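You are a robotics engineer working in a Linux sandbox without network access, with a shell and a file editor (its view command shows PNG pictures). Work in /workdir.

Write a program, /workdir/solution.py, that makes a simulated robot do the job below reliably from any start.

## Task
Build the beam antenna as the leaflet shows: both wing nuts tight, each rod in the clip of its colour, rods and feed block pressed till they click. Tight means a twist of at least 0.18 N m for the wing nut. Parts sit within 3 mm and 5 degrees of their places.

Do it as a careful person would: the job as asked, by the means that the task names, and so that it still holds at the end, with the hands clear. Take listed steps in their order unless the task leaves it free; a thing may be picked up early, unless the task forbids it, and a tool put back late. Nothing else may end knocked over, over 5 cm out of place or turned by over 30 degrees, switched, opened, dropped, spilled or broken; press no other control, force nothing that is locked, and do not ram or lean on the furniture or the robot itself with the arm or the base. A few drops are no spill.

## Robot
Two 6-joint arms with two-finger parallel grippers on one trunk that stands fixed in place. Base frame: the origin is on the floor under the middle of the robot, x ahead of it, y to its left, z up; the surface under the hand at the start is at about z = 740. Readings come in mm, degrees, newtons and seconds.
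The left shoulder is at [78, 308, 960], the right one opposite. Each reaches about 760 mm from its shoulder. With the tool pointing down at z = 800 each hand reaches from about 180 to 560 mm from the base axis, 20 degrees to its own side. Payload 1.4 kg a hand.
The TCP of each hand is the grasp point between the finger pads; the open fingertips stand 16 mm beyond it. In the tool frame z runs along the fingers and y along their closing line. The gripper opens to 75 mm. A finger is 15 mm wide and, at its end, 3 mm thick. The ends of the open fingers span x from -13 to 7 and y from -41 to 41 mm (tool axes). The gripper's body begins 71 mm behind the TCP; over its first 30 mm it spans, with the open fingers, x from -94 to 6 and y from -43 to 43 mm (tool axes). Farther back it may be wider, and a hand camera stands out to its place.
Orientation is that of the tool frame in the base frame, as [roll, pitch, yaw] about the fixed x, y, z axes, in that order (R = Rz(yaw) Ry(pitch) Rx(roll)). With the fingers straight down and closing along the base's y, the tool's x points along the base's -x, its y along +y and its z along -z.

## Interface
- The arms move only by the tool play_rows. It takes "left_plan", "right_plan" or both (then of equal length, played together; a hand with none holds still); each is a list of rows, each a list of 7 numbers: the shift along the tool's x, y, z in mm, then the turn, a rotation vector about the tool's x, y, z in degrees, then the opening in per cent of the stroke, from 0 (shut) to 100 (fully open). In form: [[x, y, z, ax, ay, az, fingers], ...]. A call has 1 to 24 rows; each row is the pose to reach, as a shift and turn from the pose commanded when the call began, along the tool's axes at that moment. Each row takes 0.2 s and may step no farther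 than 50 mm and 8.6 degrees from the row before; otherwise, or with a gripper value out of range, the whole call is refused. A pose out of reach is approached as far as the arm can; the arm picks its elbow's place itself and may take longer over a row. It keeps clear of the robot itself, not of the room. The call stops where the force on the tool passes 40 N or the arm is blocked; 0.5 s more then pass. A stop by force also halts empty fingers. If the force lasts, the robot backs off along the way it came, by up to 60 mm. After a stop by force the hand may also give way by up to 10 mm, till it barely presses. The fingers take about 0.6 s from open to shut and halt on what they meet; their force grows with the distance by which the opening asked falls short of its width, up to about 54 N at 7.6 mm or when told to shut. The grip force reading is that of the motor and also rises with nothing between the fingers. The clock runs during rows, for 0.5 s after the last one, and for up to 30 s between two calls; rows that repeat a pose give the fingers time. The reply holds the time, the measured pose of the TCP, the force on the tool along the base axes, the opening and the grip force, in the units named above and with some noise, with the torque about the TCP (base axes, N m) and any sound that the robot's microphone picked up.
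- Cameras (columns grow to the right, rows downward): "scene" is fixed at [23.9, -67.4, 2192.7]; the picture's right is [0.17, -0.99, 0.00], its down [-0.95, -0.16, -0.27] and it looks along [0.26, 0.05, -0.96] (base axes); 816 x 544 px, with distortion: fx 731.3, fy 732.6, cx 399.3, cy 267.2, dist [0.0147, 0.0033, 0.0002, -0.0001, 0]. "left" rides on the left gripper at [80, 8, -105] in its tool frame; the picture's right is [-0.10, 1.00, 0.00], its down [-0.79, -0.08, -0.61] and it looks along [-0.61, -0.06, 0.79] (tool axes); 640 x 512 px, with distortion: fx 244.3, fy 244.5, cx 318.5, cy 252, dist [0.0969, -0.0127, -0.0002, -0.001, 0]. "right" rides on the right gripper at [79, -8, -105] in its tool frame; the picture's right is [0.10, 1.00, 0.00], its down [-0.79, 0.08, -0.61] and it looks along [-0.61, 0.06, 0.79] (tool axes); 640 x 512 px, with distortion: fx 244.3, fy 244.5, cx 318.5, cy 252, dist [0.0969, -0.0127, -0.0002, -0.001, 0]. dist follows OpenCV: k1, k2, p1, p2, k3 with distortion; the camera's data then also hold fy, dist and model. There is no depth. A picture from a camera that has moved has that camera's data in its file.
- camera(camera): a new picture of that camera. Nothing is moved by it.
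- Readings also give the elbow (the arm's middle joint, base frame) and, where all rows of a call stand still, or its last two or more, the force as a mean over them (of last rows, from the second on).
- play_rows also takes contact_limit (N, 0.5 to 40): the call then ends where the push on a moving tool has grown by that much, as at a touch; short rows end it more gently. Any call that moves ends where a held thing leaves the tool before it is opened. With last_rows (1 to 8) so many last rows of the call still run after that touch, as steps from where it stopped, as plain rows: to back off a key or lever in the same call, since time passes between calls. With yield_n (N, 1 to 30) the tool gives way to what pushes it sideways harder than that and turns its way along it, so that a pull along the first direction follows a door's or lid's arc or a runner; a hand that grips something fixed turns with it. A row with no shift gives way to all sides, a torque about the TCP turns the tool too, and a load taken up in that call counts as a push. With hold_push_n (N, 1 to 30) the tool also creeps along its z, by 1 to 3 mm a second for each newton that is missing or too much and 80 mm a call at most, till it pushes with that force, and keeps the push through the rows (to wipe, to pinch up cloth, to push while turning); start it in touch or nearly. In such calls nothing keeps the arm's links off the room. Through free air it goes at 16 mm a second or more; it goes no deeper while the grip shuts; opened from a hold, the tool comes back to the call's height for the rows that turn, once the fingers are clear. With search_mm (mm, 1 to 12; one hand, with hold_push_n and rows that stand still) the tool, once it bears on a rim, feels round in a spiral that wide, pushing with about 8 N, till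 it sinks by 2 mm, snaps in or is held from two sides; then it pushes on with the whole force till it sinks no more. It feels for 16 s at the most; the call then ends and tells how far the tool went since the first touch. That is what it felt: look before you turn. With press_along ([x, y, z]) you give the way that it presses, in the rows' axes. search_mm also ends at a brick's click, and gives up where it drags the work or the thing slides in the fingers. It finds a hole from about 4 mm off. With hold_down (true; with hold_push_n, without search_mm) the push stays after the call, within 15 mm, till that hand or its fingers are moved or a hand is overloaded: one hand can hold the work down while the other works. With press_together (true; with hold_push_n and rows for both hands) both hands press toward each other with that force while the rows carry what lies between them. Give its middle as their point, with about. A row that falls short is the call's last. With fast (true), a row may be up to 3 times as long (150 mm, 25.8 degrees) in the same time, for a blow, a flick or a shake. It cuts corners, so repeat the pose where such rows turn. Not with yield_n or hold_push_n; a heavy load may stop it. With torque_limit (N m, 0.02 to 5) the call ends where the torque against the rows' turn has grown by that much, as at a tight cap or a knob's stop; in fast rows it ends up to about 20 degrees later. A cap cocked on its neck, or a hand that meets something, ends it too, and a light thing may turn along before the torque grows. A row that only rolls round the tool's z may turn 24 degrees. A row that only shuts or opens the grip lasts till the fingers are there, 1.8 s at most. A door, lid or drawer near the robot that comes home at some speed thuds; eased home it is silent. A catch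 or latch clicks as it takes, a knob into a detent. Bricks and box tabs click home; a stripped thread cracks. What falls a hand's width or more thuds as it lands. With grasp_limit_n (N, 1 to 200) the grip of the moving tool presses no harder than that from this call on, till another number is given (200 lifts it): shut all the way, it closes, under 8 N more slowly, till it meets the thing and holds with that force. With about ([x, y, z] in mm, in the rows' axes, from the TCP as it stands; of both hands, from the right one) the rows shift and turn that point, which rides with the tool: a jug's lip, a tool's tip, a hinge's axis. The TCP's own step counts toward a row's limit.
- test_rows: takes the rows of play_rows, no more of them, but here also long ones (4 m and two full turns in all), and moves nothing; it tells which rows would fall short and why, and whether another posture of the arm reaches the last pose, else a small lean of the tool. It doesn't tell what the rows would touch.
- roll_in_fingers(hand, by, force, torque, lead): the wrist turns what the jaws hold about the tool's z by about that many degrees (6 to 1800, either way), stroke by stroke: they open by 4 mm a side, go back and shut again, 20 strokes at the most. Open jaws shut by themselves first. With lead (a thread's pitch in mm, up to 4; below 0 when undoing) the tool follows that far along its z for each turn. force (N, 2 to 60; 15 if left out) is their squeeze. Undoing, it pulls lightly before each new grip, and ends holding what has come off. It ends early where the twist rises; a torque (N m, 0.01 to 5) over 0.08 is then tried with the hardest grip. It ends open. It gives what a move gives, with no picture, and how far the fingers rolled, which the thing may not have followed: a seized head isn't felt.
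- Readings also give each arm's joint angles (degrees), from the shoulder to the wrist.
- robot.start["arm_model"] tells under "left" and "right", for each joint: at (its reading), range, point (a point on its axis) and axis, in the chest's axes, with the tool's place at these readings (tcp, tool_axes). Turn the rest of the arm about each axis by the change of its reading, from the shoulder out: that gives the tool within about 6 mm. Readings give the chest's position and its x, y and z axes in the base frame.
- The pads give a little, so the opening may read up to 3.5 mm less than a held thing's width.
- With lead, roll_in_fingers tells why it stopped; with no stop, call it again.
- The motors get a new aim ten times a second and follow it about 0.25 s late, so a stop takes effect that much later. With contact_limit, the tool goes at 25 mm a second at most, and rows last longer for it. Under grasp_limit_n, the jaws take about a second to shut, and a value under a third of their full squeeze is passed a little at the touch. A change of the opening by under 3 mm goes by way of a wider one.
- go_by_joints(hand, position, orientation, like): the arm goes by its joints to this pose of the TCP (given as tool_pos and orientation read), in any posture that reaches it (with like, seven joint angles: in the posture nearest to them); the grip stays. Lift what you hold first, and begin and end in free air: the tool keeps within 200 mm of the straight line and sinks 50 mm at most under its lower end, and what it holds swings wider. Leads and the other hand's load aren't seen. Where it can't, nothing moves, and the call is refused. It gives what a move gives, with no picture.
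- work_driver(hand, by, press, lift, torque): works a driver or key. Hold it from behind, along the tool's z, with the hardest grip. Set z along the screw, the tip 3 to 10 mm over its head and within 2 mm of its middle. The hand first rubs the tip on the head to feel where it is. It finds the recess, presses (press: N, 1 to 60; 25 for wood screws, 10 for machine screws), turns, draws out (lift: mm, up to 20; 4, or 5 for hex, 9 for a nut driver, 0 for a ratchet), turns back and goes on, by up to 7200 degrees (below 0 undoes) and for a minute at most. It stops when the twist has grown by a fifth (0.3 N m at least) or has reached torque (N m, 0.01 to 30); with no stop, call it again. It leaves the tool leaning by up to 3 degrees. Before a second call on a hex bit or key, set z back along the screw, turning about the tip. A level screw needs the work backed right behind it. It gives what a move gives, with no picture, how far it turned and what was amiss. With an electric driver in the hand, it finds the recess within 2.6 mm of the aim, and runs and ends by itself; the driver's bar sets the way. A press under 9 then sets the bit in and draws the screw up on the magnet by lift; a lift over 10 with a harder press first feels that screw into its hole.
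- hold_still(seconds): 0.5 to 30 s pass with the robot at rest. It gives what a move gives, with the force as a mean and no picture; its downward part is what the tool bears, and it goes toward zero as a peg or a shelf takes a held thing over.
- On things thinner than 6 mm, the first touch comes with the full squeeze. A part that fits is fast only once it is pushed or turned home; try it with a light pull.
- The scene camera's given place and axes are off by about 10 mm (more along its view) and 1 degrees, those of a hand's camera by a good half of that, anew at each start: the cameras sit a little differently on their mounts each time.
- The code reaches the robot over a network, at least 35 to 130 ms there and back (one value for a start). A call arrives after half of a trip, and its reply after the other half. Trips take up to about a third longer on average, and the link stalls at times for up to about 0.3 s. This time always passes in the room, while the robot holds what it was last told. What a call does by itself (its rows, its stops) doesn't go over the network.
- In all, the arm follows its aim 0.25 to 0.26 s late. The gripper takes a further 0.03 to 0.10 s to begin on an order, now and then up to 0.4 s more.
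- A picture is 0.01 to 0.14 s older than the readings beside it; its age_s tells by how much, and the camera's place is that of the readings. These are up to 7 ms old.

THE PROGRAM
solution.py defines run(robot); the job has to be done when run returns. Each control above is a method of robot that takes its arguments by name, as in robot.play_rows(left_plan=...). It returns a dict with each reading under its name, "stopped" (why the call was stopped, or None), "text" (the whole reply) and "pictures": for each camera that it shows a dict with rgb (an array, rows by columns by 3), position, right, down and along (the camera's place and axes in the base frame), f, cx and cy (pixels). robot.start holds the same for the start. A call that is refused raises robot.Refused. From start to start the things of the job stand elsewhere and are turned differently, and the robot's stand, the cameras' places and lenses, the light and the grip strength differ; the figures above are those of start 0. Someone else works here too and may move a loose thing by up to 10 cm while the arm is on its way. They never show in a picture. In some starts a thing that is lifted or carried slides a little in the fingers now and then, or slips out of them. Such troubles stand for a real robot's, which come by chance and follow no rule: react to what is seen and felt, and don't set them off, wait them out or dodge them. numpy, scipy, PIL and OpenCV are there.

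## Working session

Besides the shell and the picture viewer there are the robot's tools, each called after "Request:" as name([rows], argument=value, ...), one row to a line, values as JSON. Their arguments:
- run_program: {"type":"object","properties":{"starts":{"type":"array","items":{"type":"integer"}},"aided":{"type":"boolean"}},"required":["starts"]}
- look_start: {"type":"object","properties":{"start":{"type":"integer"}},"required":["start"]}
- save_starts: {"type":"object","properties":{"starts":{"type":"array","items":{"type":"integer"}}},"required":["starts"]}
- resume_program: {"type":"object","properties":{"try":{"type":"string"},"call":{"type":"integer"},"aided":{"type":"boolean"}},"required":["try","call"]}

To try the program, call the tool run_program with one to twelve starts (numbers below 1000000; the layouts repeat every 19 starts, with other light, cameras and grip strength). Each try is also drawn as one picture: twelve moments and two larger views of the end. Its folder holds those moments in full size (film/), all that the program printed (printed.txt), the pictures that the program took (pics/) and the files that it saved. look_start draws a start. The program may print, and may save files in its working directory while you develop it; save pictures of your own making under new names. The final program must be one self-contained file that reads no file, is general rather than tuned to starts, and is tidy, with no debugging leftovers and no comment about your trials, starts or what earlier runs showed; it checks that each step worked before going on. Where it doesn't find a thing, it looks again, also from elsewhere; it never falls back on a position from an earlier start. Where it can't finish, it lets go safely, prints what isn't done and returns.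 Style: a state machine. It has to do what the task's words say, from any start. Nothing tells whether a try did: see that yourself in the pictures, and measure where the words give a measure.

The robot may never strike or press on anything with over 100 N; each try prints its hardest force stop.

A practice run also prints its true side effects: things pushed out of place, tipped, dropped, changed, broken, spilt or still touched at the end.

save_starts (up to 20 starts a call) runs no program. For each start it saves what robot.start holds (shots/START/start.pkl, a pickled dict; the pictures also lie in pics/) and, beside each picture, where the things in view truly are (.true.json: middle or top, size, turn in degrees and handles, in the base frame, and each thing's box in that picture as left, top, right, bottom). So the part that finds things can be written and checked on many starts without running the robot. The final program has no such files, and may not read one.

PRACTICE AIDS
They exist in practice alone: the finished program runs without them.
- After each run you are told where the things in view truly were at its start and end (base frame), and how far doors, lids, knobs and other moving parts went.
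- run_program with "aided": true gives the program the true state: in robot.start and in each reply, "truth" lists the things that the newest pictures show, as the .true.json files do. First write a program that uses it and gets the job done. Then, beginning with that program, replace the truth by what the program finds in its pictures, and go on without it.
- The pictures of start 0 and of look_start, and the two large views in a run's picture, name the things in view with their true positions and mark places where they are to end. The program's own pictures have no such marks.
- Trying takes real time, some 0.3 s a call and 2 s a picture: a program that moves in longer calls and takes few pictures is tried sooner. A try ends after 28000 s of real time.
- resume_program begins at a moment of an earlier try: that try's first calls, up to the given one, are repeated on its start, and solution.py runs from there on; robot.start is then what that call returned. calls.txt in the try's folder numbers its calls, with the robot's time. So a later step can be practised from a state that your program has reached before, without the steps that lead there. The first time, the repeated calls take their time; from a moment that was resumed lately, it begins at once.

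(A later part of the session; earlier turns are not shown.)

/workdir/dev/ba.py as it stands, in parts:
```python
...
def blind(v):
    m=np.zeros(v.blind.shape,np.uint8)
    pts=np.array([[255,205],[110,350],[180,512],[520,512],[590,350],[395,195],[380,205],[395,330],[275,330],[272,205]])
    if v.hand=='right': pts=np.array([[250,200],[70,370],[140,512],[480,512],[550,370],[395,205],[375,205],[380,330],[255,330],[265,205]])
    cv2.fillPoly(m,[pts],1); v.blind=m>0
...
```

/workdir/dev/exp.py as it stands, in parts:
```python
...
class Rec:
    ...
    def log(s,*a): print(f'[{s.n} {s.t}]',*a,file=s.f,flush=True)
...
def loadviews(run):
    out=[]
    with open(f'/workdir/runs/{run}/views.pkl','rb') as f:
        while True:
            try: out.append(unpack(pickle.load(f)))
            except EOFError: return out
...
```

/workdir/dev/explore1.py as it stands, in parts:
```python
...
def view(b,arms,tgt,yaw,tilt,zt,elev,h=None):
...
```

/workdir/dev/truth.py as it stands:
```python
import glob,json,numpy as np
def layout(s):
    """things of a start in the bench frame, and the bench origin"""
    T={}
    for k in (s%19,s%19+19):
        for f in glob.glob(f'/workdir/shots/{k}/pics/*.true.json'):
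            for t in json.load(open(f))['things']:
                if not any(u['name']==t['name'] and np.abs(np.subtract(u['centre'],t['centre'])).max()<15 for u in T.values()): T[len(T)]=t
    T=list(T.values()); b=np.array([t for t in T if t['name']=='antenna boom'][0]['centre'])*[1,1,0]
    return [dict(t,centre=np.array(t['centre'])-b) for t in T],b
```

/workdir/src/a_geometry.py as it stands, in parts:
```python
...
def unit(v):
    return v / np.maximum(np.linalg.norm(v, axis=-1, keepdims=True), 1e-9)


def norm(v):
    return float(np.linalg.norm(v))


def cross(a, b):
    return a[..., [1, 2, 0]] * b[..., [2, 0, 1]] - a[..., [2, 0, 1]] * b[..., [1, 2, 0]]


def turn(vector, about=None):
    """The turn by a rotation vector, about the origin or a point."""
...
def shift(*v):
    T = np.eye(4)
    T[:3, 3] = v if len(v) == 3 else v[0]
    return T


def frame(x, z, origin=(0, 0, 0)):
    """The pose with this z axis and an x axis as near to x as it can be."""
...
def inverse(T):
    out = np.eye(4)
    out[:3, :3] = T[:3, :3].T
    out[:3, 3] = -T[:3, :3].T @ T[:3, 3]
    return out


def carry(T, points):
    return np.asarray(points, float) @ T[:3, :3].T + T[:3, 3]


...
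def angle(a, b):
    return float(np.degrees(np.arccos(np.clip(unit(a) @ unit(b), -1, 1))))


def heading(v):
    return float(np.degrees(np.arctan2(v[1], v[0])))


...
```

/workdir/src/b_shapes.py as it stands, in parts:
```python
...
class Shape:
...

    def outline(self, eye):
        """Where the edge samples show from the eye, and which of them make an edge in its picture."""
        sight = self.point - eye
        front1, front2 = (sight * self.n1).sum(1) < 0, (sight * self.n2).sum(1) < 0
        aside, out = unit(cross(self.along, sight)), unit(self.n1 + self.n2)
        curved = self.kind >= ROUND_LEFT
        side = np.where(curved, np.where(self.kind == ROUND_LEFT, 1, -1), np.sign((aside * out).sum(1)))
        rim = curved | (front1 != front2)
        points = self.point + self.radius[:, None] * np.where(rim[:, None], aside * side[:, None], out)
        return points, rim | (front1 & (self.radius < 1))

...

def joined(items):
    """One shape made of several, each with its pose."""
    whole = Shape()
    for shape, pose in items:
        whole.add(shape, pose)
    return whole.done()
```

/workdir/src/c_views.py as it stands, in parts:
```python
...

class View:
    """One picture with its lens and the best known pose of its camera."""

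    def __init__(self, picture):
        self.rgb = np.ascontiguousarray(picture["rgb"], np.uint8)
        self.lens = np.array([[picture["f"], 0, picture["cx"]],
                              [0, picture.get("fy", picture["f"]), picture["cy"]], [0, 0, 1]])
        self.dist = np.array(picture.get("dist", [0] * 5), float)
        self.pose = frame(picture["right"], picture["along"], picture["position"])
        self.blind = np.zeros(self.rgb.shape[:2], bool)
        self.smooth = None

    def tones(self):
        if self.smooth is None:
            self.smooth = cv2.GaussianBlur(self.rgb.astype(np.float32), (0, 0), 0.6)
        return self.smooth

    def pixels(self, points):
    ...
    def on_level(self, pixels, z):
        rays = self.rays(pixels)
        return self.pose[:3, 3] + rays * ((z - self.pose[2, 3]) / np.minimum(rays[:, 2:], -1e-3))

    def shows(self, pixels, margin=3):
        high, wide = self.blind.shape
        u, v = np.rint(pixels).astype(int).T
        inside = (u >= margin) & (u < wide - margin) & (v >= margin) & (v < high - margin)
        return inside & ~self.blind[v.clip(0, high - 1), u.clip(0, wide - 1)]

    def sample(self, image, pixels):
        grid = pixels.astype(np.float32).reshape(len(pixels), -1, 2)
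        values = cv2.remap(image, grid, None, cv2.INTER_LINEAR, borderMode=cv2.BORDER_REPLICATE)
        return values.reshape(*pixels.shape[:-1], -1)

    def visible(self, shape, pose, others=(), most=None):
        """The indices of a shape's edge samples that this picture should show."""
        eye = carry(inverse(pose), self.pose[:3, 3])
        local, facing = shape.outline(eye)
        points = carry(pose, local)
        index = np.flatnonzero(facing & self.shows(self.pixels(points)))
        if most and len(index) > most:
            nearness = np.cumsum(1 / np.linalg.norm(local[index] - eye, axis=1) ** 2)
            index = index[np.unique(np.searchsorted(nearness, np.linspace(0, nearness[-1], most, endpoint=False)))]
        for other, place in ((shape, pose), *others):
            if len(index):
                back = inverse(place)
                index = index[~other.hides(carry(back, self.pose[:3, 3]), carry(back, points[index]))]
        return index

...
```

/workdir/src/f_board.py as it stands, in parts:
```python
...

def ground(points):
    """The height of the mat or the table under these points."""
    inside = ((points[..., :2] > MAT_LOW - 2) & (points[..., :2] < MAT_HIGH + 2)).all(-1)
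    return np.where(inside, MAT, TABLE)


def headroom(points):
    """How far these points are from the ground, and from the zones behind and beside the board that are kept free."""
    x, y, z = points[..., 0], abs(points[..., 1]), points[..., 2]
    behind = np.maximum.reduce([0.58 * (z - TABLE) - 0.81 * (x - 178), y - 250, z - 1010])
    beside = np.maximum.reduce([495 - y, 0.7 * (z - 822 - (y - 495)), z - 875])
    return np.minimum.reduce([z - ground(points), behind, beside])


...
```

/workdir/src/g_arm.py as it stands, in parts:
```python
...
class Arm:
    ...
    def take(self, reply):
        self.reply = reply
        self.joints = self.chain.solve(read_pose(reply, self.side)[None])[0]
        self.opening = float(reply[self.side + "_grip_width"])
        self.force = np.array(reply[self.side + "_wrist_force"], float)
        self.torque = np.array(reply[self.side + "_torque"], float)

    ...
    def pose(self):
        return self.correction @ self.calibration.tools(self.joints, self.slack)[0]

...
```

View /workdir/v/s.png

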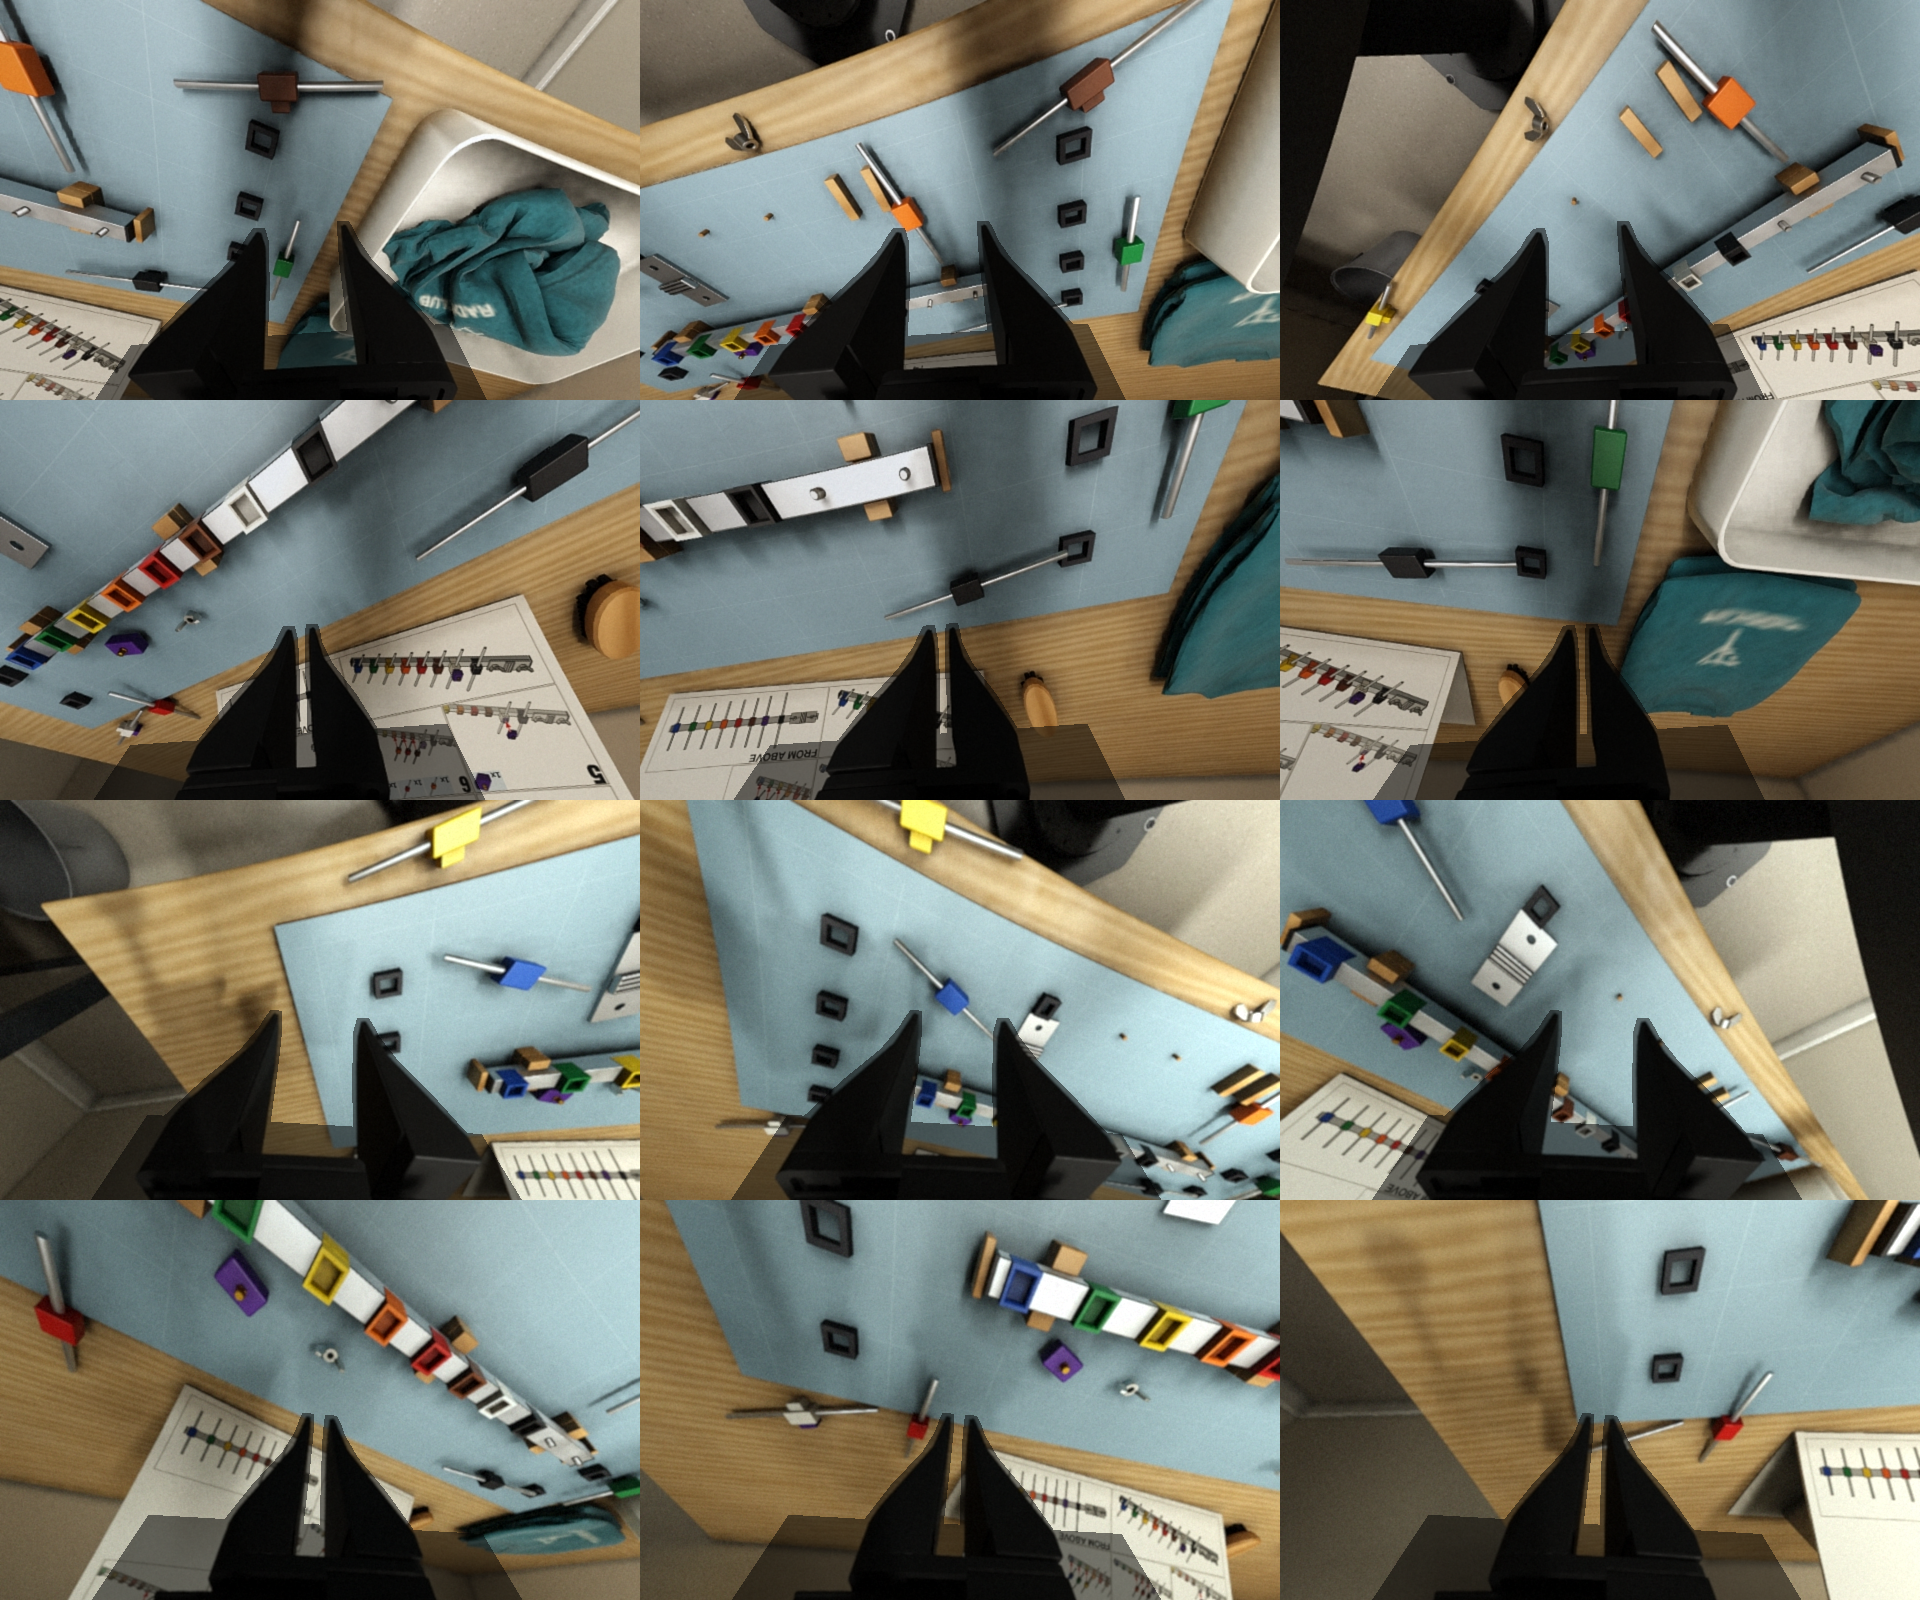

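```bash
cd /workdir/dev; cat > t5.py <<'E'
from exp import *
from truth import layout
def silhouette(view,items,margin=0):
    mask=np.zeros(view.blind.shape,np.uint8)
    for corners in items:
        local=(corners-view.pose[:3,3])@view.pose[:3,2]
        if local.min()>5: cv2.fillConvexPoly(mask,cv2.convexHull(view.pixels(corners).astype(np.int32)),1)
    return mask
for s in (10,2,15):
  vs=loadviews('022_start%d'%s); T,b=layout(s)
  for v in vs[2::3]:
    logs=np.log(v.tones()+6); r,g,bl=logs.transpose(2,0,1); col=np.dstack([bl-r,2*g-r-bl,logs.mean(2)])
    out=[]
    def at(P):
        px=v.pixels(np.array(P,float)); ok=v.shows(px)
        return v.sample(col,px[ok]) if ok.any() else None
    m=at([(x,y,MAT) for x in range(-190,140,7) for y in range(-420,420,7)]); t=at([(x,y,TABLE) for x in (-225,-215,-205,165,175,185) for y in range(-420,420,3)])
    print(s,v.note,'mat',np.percentile(m,[20,50,80],axis=0).T.ravel(),'table',None if t is None else np.percentile(t,[20,50,80],axis=0).T.ravel())
    M=np.median(m,0)
    for th in T:
        if any(k in th['name'] for k in('rod','feed','nut','bracket')) and np.linalg.norm(th['centre']-v.pose[:3,3])<290:
            c=at(th['centre']+np.array([(x,y,2) for x in(-4,0,4) for y in (-4,0,4)]))
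            if c is not None: print('     ',th['name'][:8],np.median(c,0)-M,end='')
    print()
E
python t5.py
```

```text
10 ('left', 0) mat [0.14 0.17 0.18 0.08 0.1  0.12 4.6  4.97 5.1 ] table [-0.66 -0.57 -0.4   0.13  0.17  0.22  4.84  4.89  4.96]
      brown an [-0.92 -0.26 -1.32]
10 ('left', 3) mat [0.14 0.17 0.19 0.08 0.11 0.12 4.55 4.87 4.97] table [-0.73 -0.67 -0.63  0.16  0.2   0.23  4.44  4.68  4.81]
      black an [-0.25 -0.12 -1.09]
10 ('right', 0) mat [0.15 0.18 0.19 0.12 0.14 0.16 4.99 5.18 5.29] table [-0.61 -0.43 -0.33  0.16  0.19  0.25  4.93  5.1   5.28]
      yellow a [-0.62  0.3   0.23]      blue ant [ 0.81 -0.22 -0.28]
10 ('right', 3) mat [0.14 0.18 0.19 0.12 0.14 0.16 4.72 5.03 5.16] table [-0.7  -0.62 -0.58  0.23  0.25  0.27  4.46  4.92  4.96]
      purple f [ 0.09 -1.25 -0.76]      wing nut [-0.25 -0.05 -0.14]
2 ('left', 0) mat [-0.12 -0.05 -0.03  0.    0.02  0.03  5.09  5.46  5.55] table [-0.56 -0.45 -0.33  0.18  0.24  0.3   5.3   5.37  5.44]
      green an [-0.05  0.9  -0.4 ]
2 ('left', 3) mat [-0.08 -0.05 -0.04  0.02  0.03  0.03  5.04  5.23  5.31] table [-0.81 -0.76 -0.72  0.13  0.15  0.17  5.05  5.15  5.19]
      brown an [-0.98 -0.23 -0.71]
2 ('right', 2) mat [0.02 0.06 0.07 0.06 0.07 0.08 4.98 5.24 5.36] table [-0.62 -0.5  -0.34  0.11  0.15  0.19  5.12  5.25  5.35]
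      blue ant [ 0.85 -0.26 -0.52]
2 ('right', 5) mat [0.04 0.06 0.07 0.07 0.07 0.08 5.09 5.29 5.38] table [-0.66 -0.6  -0.53  0.18  0.19  0.21  5.1   5.19  5.3 ]
      yellow a [-1.43  1.02 -0.31]      wing nut [-0.18 -0.02 -0.09]
15 ('left', 0) mat [0.11 0.15 0.17 0.04 0.05 0.06 4.9  5.36 5.44] table [-0.52 -0.34 -0.26  0.06  0.1   0.14  4.97  5.23  5.41]
      black an [-0.21 -0.11 -0.88]
15 ('left', 3) mat [0.11 0.15 0.17 0.03 0.04 0.06 4.98 5.33 5.45] table [-0.57 -0.47 -0.39  0.12  0.13  0.15  5.06  5.22  5.37]
      wing nut [-0.14 -0.03 -0.04]
15 ('right', 0) mat [0.13 0.16 0.19 0.03 0.05 0.06 4.96 5.28 5.39] table [-0.56 -0.36 -0.27  0.09  0.12  0.15  5.    5.15  5.43]
      white an [ 0.02 -0.68 -0.49]
15 ('right', 3) mat [0.12 0.18 0.19 0.04 0.06 0.08 4.83 5.09 5.25] table [-0.64 -0.58 -0.52  0.12  0.15  0.17  4.81  4.97  5.14]
      red ante [-1.56 -1.2  -0.47]
```

```bash
cd /workdir/dev; cat > t5.py <<'E'
from exp import *
from truth import layout
def cover(view,items):
    mask=np.zeros(view.blind.shape,np.uint8)
    for shape,pose in items:
        for corners in shape.corners:
            P=carry(pose,corners)
            if np.ptp(corners,axis=0).prod()<1e6 and ((P-view.pose[:3,3])@view.pose[:3,2]).min()>15:
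                cv2.fillConvexPoly(mask,cv2.convexHull(np.rint(view.pixels(P)).astype(np.int32)),1)
    return mask
def grown(mask,by): return cv2.dilate(mask.astype(np.uint8),np.ones((2*by+1,)*2,np.uint8))>0
def oddness(view):
    red,green,blue=np.log(cv2.GaussianBlur(view.rgb.astype(np.float32),(0,0),1.0)+10).transpose(2,0,1)
    light=(red+green+blue)/3; hue=np.dstack([blue-red,2*green-red-blue])
    H,W=light.shape
    g=np.stack(np.meshgrid(np.arange(0,W,8)+3.5,np.arange(0,H,8)+3.5),-1)
    def outside(z):
        spots=cv2.resize(view.on_level(g,z).reshape(*g.shape[:2],3)[...,:2].astype(np.float32),(W,H))
        return np.maximum(MAT_LOW-spots,spots-MAT_HIGH).max(2)
    top,foot=outside(MAT),outside(TABLE)
    free=~view.blind&~grown(cover(view,[(FIXTURE,np.eye(4))]),2)
    odd=np.ones_like(light)
    for zone,sample,tol in((top<2,top<-3,(.11,.11)),(top>-2,(top>3)&(foot>3)&(foot<35),(.25,.2))):
        sample=sample&free
        if sample.sum()<300: odd[zone&(odd==1)]=np.nan; continue
        L,C=light[sample][::5],hue[sample][::5]
        k=np.linalg.norm(C-np.median(C,0),axis=1)<3*tol[0]; L,C=L[k],C[k]
        groups=np.array_split(np.argsort(L),8)
        usual=np.dstack([np.interp(light,[np.median(L[i]) for i in groups],[np.median(C[i,c]) for i in groups]) for c in (0,1)])
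        off=(((hue-usual)/tol)**2).sum(2).astype(np.float32)
        plain=(zone&free&(off<.5)).astype(np.float32)
        level=(cv2.blur(plain*light,(41,41))+.01*np.median(L))/(cv2.blur(plain,(41,41))+.01)
        off+=(np.maximum((light-level)/.25,(level-light)/.7))**2
        odd[zone]=np.fmin(odd,off**2/(1+off**2))[zone]
    odd[~free]=np.nan
    return odd
if __name__=='__main__':
    vs=loadviews('022_start'+sys.argv[1]); ims=[]; t=time.time()
    for v in vs[2:]:
        o=oddness(v); im=np.dstack([np.nan_to_num(o)*255]*3).astype(np.uint8); im[np.isnan(o)]=(90,0,0); ims.append(im[:340])
    print(time.time()-t)
    cv2.imwrite('../v/s.png',np.vstack([np.hstack(ims[i:i+3]) for i in range(0,len(ims),3)]))
E
python t5.py 10
```

```text
0.8740947246551514
```

View /workdir/v/s.png

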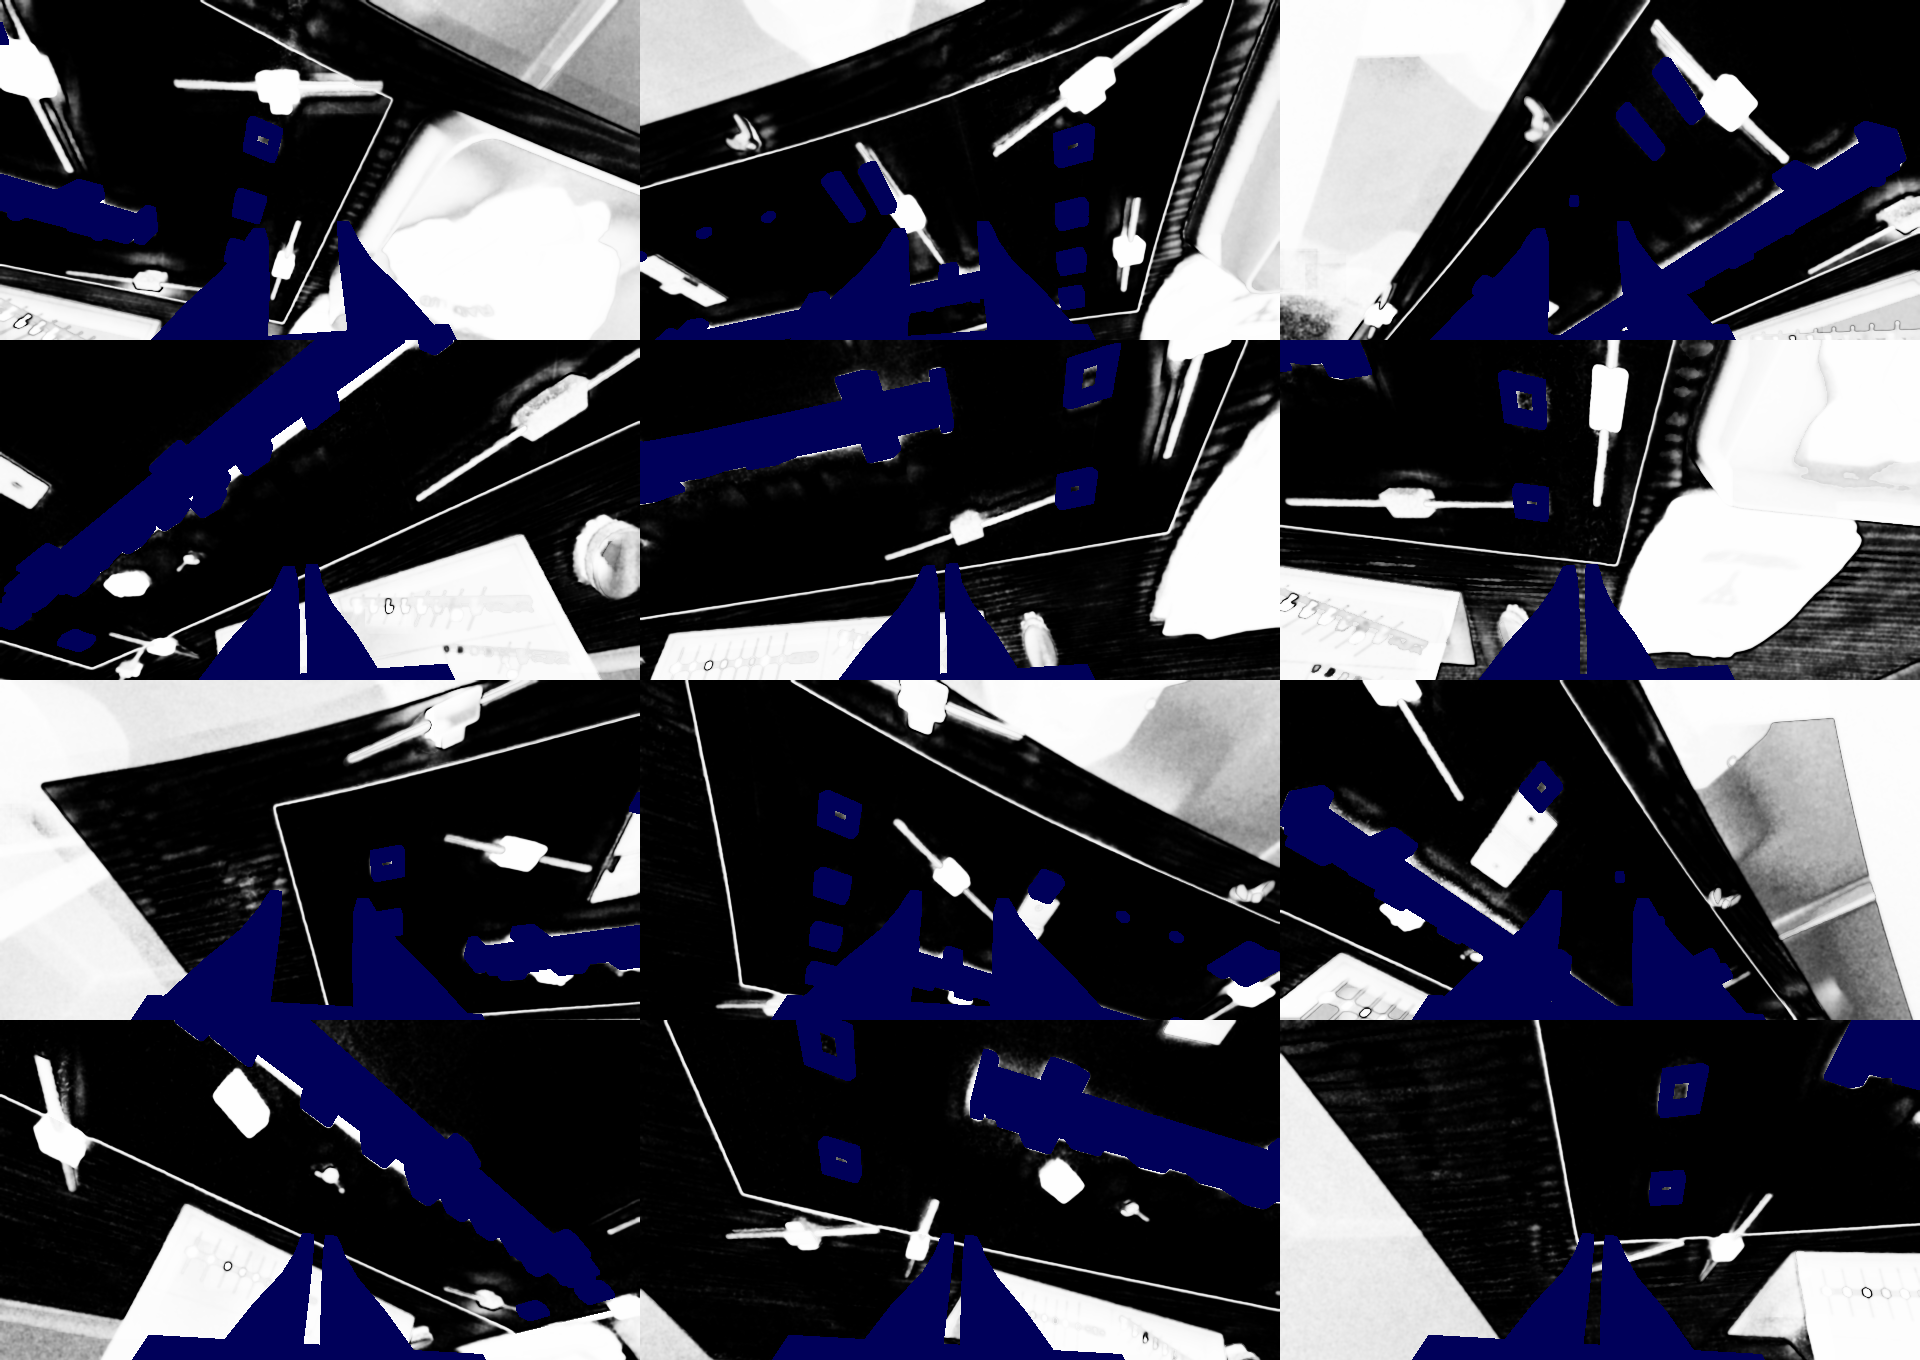

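```bash
cd /workdir; cat > src/f_parts.py <<'E'


# ---------------------------------------------------------------------------- finding the parts

AREA = np.array([[-275.0, -500], [225, 500]])


def kind_of(name):
    return "rod" if name in CLIPS else name.split()[0]


def leaning(down):
    """The pose in which this direction of a part points down."""
    down = unit(np.array(down, float))
    return inverse(frame(Y if abs(down[0]) > 0.9 else X, -down))


RESTS = {"rod": [leaning(down) for down in (-Z, X, Z)],
         "feed": [leaning(down) for down in (-Z, X, Y, (0.55, 0, 0.83))],
         "nut": [leaning(down) for down in (-Z, Y, (0, 0.92, 0.39), (0.77, 0, -0.64), Z)],
         "bracket": [leaning(down) for down in (-Z, Y, (0.22, 0, 0.97))]}


def mark_odd(view, things):
    """Notes how unlike the bare mat or table each pixel is, from 1 to 255, or 0 where that cannot be told."""
    red, green, blue = np.log(cv2.GaussianBlur(view.rgb.astype(np.float32), (0, 0), 1) + 10).transpose(2, 0, 1)
    light, hue = (red + green + blue) / 3, np.dstack([blue - red, 2 * green - red - blue])
    high, wide = light.shape
    grid = np.stack(np.meshgrid(np.arange(0, wide, 8) + 3.5, np.arange(0, high, 8) + 3.5), -1)
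    spots = [cv2.resize(view.on_level(grid, z).reshape(*grid.shape[:2], 3).astype(np.float32), (wide, high))[..., :2]
             for z in (MAT, TABLE)]
    top, foot = (np.maximum(MAT_LOW - spot, spot - MAT_HIGH).max(2) for spot in spots)
    free = ~(view.blind | view.covered(things, 2) | (grown(top < 0, 2) & grown(top > 0, 2)))
    free &= (top < 0) | ~grown(foot < 0, 2)
    view.odd = np.zeros(light.shape, np.uint8)
    for zone, sample, tolerance in ((top < 0, top < -3, (0.11, 0.11)), (top > 0, (top > 3) & (foot < 35), (0.25, 0.2))):
        lights, hues = light[sample & free][::5], hue[sample & free][::5]
        if len(lights) < 60:
            continue
        usual = np.linalg.norm(hues - np.median(hues, axis=0), axis=1)
        usual = usual <= max(3 * tolerance[0], np.median(usual))
        rows = np.c_[lights, hues][usual][np.argsort(lights[usual])]
        curve = np.array([np.median(group, axis=0) for group in np.array_split(rows, 8)])
        off = sum(((hue[..., k] - np.interp(light, curve[:, 0], curve[:, k + 1])) / tolerance[k]) ** 2 for k in (0, 1))
        plain = (zone & free & (off < 0.5)).astype(np.float32)
        level = (cv2.blur(plain * light, (41, 41)) + 0.01 * curve[4, 0]) / (cv2.blur(plain, (41, 41)) + 0.01)
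        off = (off + np.maximum((light - level) / 0.25, (level - light) / 0.7) ** 2) ** 2
        view.odd[zone & free] = (1 + 254 * off / (1 + off))[zone & free]


def filled(views, points):
    """How surely these points lie in something, by all pictures that show them, and the weight of those pictures."""
    total, weights = np.zeros(points.shape[:-1], np.float32), np.zeros(points.shape[:-1], np.float32)
    for view in views:
        u, v = np.moveaxis(np.rint(view.pixels(points)).astype(int), -1, 0)
        high, wide = view.odd.shape
        odd = view.odd[v.clip(0, high - 1), u.clip(0, wide - 1)] * ((u >= 0) & (u < wide) & (v >= 0) & (v < high))
        weight = (odd > 0) * (250 ** 2 / ((points - view.pose[:3, 3]) ** 2).sum(-1)) ** 2
        total, weights = total + weight * np.log(0.15 + odd / 300), weights + weight
    return (np.exp((total - 0.06) / (weights + 0.06)) - 0.15) / 0.85, weights


def likely_spots(views, area):
    """Where small things stand out from the ground, the clearest first."""
    grid = np.stack(np.meshgrid(*(np.arange(low, high, 3.0) for low, high in area.T), [0], indexing="ij"), -1)[:, :, 0]
    grid[..., 2] = ground(grid)
    score = 0
    for height in (5, 15):
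        inside = filled(views, grid + height * Z)[0].astype(np.float32)
        score = np.maximum(score, cv2.GaussianBlur(inside, (0, 0), 1.3) - cv2.GaussianBlur(inside, (0, 0), 8))
    score = score * (headroom(grid + 12 * Z) > -12)
    peaks = (score == cv2.dilate(score, np.ones((9, 9), np.uint8))) & (score > 0.17)
    return grid[peaks][np.argsort(-score[peaks])]


@functools.lru_cache(maxsize=None)
def templates(kind):
    """For each way that a part may lie: its poses, and for each pose points inside it and a halo round it."""
    shape = SHAPES["blue" if kind == "rod" else kind]
    inside = np.vstack([corners.mean(0) + 0.75 * (shape.cloud[shape.within(k)] - corners.mean(0))
                        for k, corners in enumerate(shape.corners)])
    inside = thinned(inside, {"nut": 3, "bracket": 9}.get(kind, 6))
    ring = 6.5 * np.array([[np.cos(t), np.sin(t), 0] for t in np.arange(8) * np.pi / 4])
    leans = {"rod": [a * Y for a in ()] + [a * X for a in (0, -9, 9, -18, 18)],
             "bracket": [0 * X, 22 * X, -22 * X, 14 * Y, -14 * Y]}.get(kind, [0 * X])
    groups = []
    for rest in RESTS[kind]:
        group = []
        for lean in leans:
            lying = rest @ turn(lean) @ shift(-shape.middle)
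            if kind == "rod":
                lying = turn(lean[0] * cross(rest[:3, 1], Z)) @ rest @ shift(-shape.middle)
            halo = (carry(lying, inside)[:, None] + ring).reshape(-1, 3)
            halo = halo[cKDTree(carry(lying, shape.cloud)[:, :2]).query(halo[:, :2])[0] > 4.2]
            halo = halo[np.linspace(0, len(halo) - 1, len(inside)).astype(int)]
            points = np.vstack([carry(lying, inside), halo, carry(lying, shape.hull)])
            group += [(turn(yaw * Z) @ lying, carry(turn(yaw * Z), points), norm(lean))
                      for yaw in range(0, 360, 5 if kind == "rod" else 12)]
        groups.append([np.array(column) for column in zip(*group)])
    return len(inside), groups


def guesses(views, spot, kinds):
    """For each kind of part and way of lying, the pose near this spot that best fits what stands out."""
    reach = 95 if "rod" in kinds else 65
    ticks = [np.arange(-reach, reach + 1, 2.5)] * 2 + [np.arange(0, 66, 2.5)]
    corner = np.array([spot[0] - reach, spot[1] - reach, TABLE])
    space = filled(views, np.stack(np.meshgrid(*ticks, indexing="ij"), -1) + [spot[0], spot[1], TABLE])[0]
    strides = np.array(space.strides) // space.itemsize
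    found = []
    for kind in kinds:
        count, groups = templates(kind)
        span = {"nut": 3, "feed": 3, "rod": 3, "bracket": 8}[kind]
        sides = range(-span, span + 1, 1 + span // 5)
        steps = np.array(list(itertools.product(sides, sides, (0, 2) if kind == "rod" else (0,))))
        for poses, points, leans in groups:
            hull = points[:, 2 * count:] + spot * [1, 1, 0]
            middle = np.c_[np.tile(spot[:2], (len(poses), 1)), (ground(hull, -3) - hull[..., 2]).max(1)]
            cells = np.rint((points[:, :2 * count] + middle[:, None] - corner) / 2.5).astype(np.int32) @ strides
            weights = np.repeat([1, -1], count).astype(np.float32) / count
            scores = np.array([space.take(cells + step @ strides, mode="clip") @ weights for step in steps])
            scores = scores - 0.002 * leans - 0.015 * steps[:, 2:]
            step, k = np.unravel_index(scores.argmax(), scores.shape)
            found.append((scores.max(), kind, shift(middle[k] + 2.5 * steps[step]) @ poses[k]))
    return sorted(found, key=lambda guess: -guess[0])
E
python - <<'E'
import re
p='/workdir/src/c_views.py'; s=open(p).read()
s=s.replace('''class View:
''','''def grown(mask, by):
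    return cv2.dilate(mask.astype(np.uint8), np.ones((2 * by + 1,) * 2, np.uint8)) > 0


class View:
''')
s=s.replace('''    def visible(self''','''    def covered(self, things, margin):
        """The pixels that these shapes cover, the mat aside."""
        mask = np.zeros(self.blind.shape, np.uint8)
        for shape, pose in things:
            for corners in shape.corners:
                points = carry(pose, corners)
                if np.ptp(corners, axis=0).prod() < 2e6 and (points[:, 2] < self.pose[2, 3]).any():
                    cv2.fillConvexPoly(mask, cv2.convexHull(np.rint(self.pixels(points)).astype(np.int32)), 1)
        return grown(mask, margin)

    def visible(self''')
s=s.replace("self.smooth = None","self.smooth = self.odd = None")
s=s.replace("self.smooth = cv2.GaussianBlur(self.rgb.astype(np.float32), (0, 0), 0.6)","self.smooth = cv2.GaussianBlur(self.rgb.astype(np.float32), (0, 0), 0.6)")
open(p,'w').write(s)
p='/workdir/src/b_shapes.py'; s=open(p).read()
s=s.replace('''    def outline(self, eye):''','''    def within(self, k):
        """Which surface points belong to this one of the solids."""
        return (self.cloud @ self.solids[k][:, :3].T + self.solids[k][:, 3]).max(1) < 0.5

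    def outline(self, eye):''')
s=s.replace('''



def joined''','''

def thinned(points, spacing):
    """The means of the points in each cell of a grid."""
    cells = np.unique(np.floor(points / spacing).astype(int), axis=0, return_inverse=True)[1].ravel()
    return np.column_stack([np.bincount(cells, column) for column in points.T]) / np.bincount(cells)[:, None]


def joined''')
open(p,'w').write(s)
p='/workdir/src/f_board.py'; s=open(p).read()
s=s.replace('''def ground(points):''','''def ground(points, margin=2):''').replace("MAT_LOW - 2)","MAT_LOW - margin)").replace("MAT_HIGH + 2)","MAT_HIGH + margin)")
open(p,'w').write(s)
E
cd dev; cat > t6.py <<'E'
from exp import *
from truth import layout
def nm(t):
    k=t['name']; return k.split()[0] if 'rod' in k else {'mast bracket':'bracket','wing nut':'nut','purple feed block':'feed'}.get(k)
def best_views(views,p,n=4):
    w=[filled([v],p+np.array([[0,0,12],[8,0,12],[-8,0,12],[0,8,12],[0,-8,12.]]))[1].mean() for v in views]
    return [views[i] for i in np.argsort(w)[::-1][:n] if w[i]>0.1*max(w)]
if __name__=='__main__':
  for s in map(int,sys.argv[1:]):
    vs=loadviews('022_start%d'%s)[2:]; T=[t for t in layout(s)[0] if nm(t)]; t0=time.time()
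    for v in vs: mark_odd(v,[(FIXTURE,np.eye(4))])
    spots=likely_spots(vs,AREA); print(s,len(spots),time.time()-t0)
    for p in spots:
        t=min(T,key=lambda t:norm((t['centre']-p)[:2])); d=norm((t['centre']-p)[:2])
        V=best_views(vs,p); g=guesses(V,p,list(RESTS))
        print(p[:2],nm(t),round(d),t['yaw'],t['tilt'],'|',' '.join(f"{k}:{sc:.2f}({heading(P[:3,0]):.0f},{angle(P[:3,2],Z):.0f})" for sc,k,P in g[:4]))
    print(time.time()-t0)
E
python t6.py 10
```

```text
10 85 0.8641035556793213Traceback (most recent call last):
  File "/workdir/dev/t6.py", line 15, in <module>
    V=best_views(vs,p); g=guesses(V,p,list(RESTS))
                          ~~~~~~~^^^^^^^^^^^^^^^^^
  File "/workdir/src/f_parts.py", line 112, in guesses
    count, groups = templates(kind)
                    ~~~~~~~~~^^^^^^
  File "/workdir/src/f_parts.py", line 95, in templates
    halo = halo[np.linspace(0, len(halo) - 1, len(inside)).astype(int)]
           ~~~~^^^^^^^^^^^^^^^^^^^^^^^^^^^^^^^^^^^^^^^^^^^^^^^^^^^^^^^^
IndexError: index 0 is out of bounds for axis 0 with size 0
```

```bash
cd /workdir; sed -i 's/halo = (carry(lying, inside)\[:, None\] + ring)/halo = (carry(lying, thinned(shape.cloud, 4))[:, None] + ring)/' src/f_parts.py; cd dev; cat > t7.py <<'E'
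from t6 import *
ims=[]
for s in map(int,sys.argv[1:]):
    vs=loadviews('022_start%d'%s)[2:]
    for v in vs: mark_odd(v,[(FIXTURE,np.eye(4))])
    grid = np.stack(np.meshgrid(*(np.arange(low, high, 1.5) for low, high in AREA.T), [0], indexing="ij"), -1)[:, :, 0]
    grid[..., 2] = ground(grid); row=[]
    for h in (5,15):
        im=np.dstack([(filled(vs,grid+h*Z)[0].clip(0,1)*255).astype(np.uint8)]*3)
        for k,p in enumerate(likely_spots(vs,AREA)): cv2.putText(im,str(k),tuple(((p[:2]-AREA[0])/1.5).astype(int)[::-1]),0,.4,(0,0,255))
        row.append(im)
    ims.append(np.hstack(row))
cv2.imwrite('../v/s.png',np.vstack(ims))
E
python t7.py 10 2 15 6
```

```text
(no output)
```

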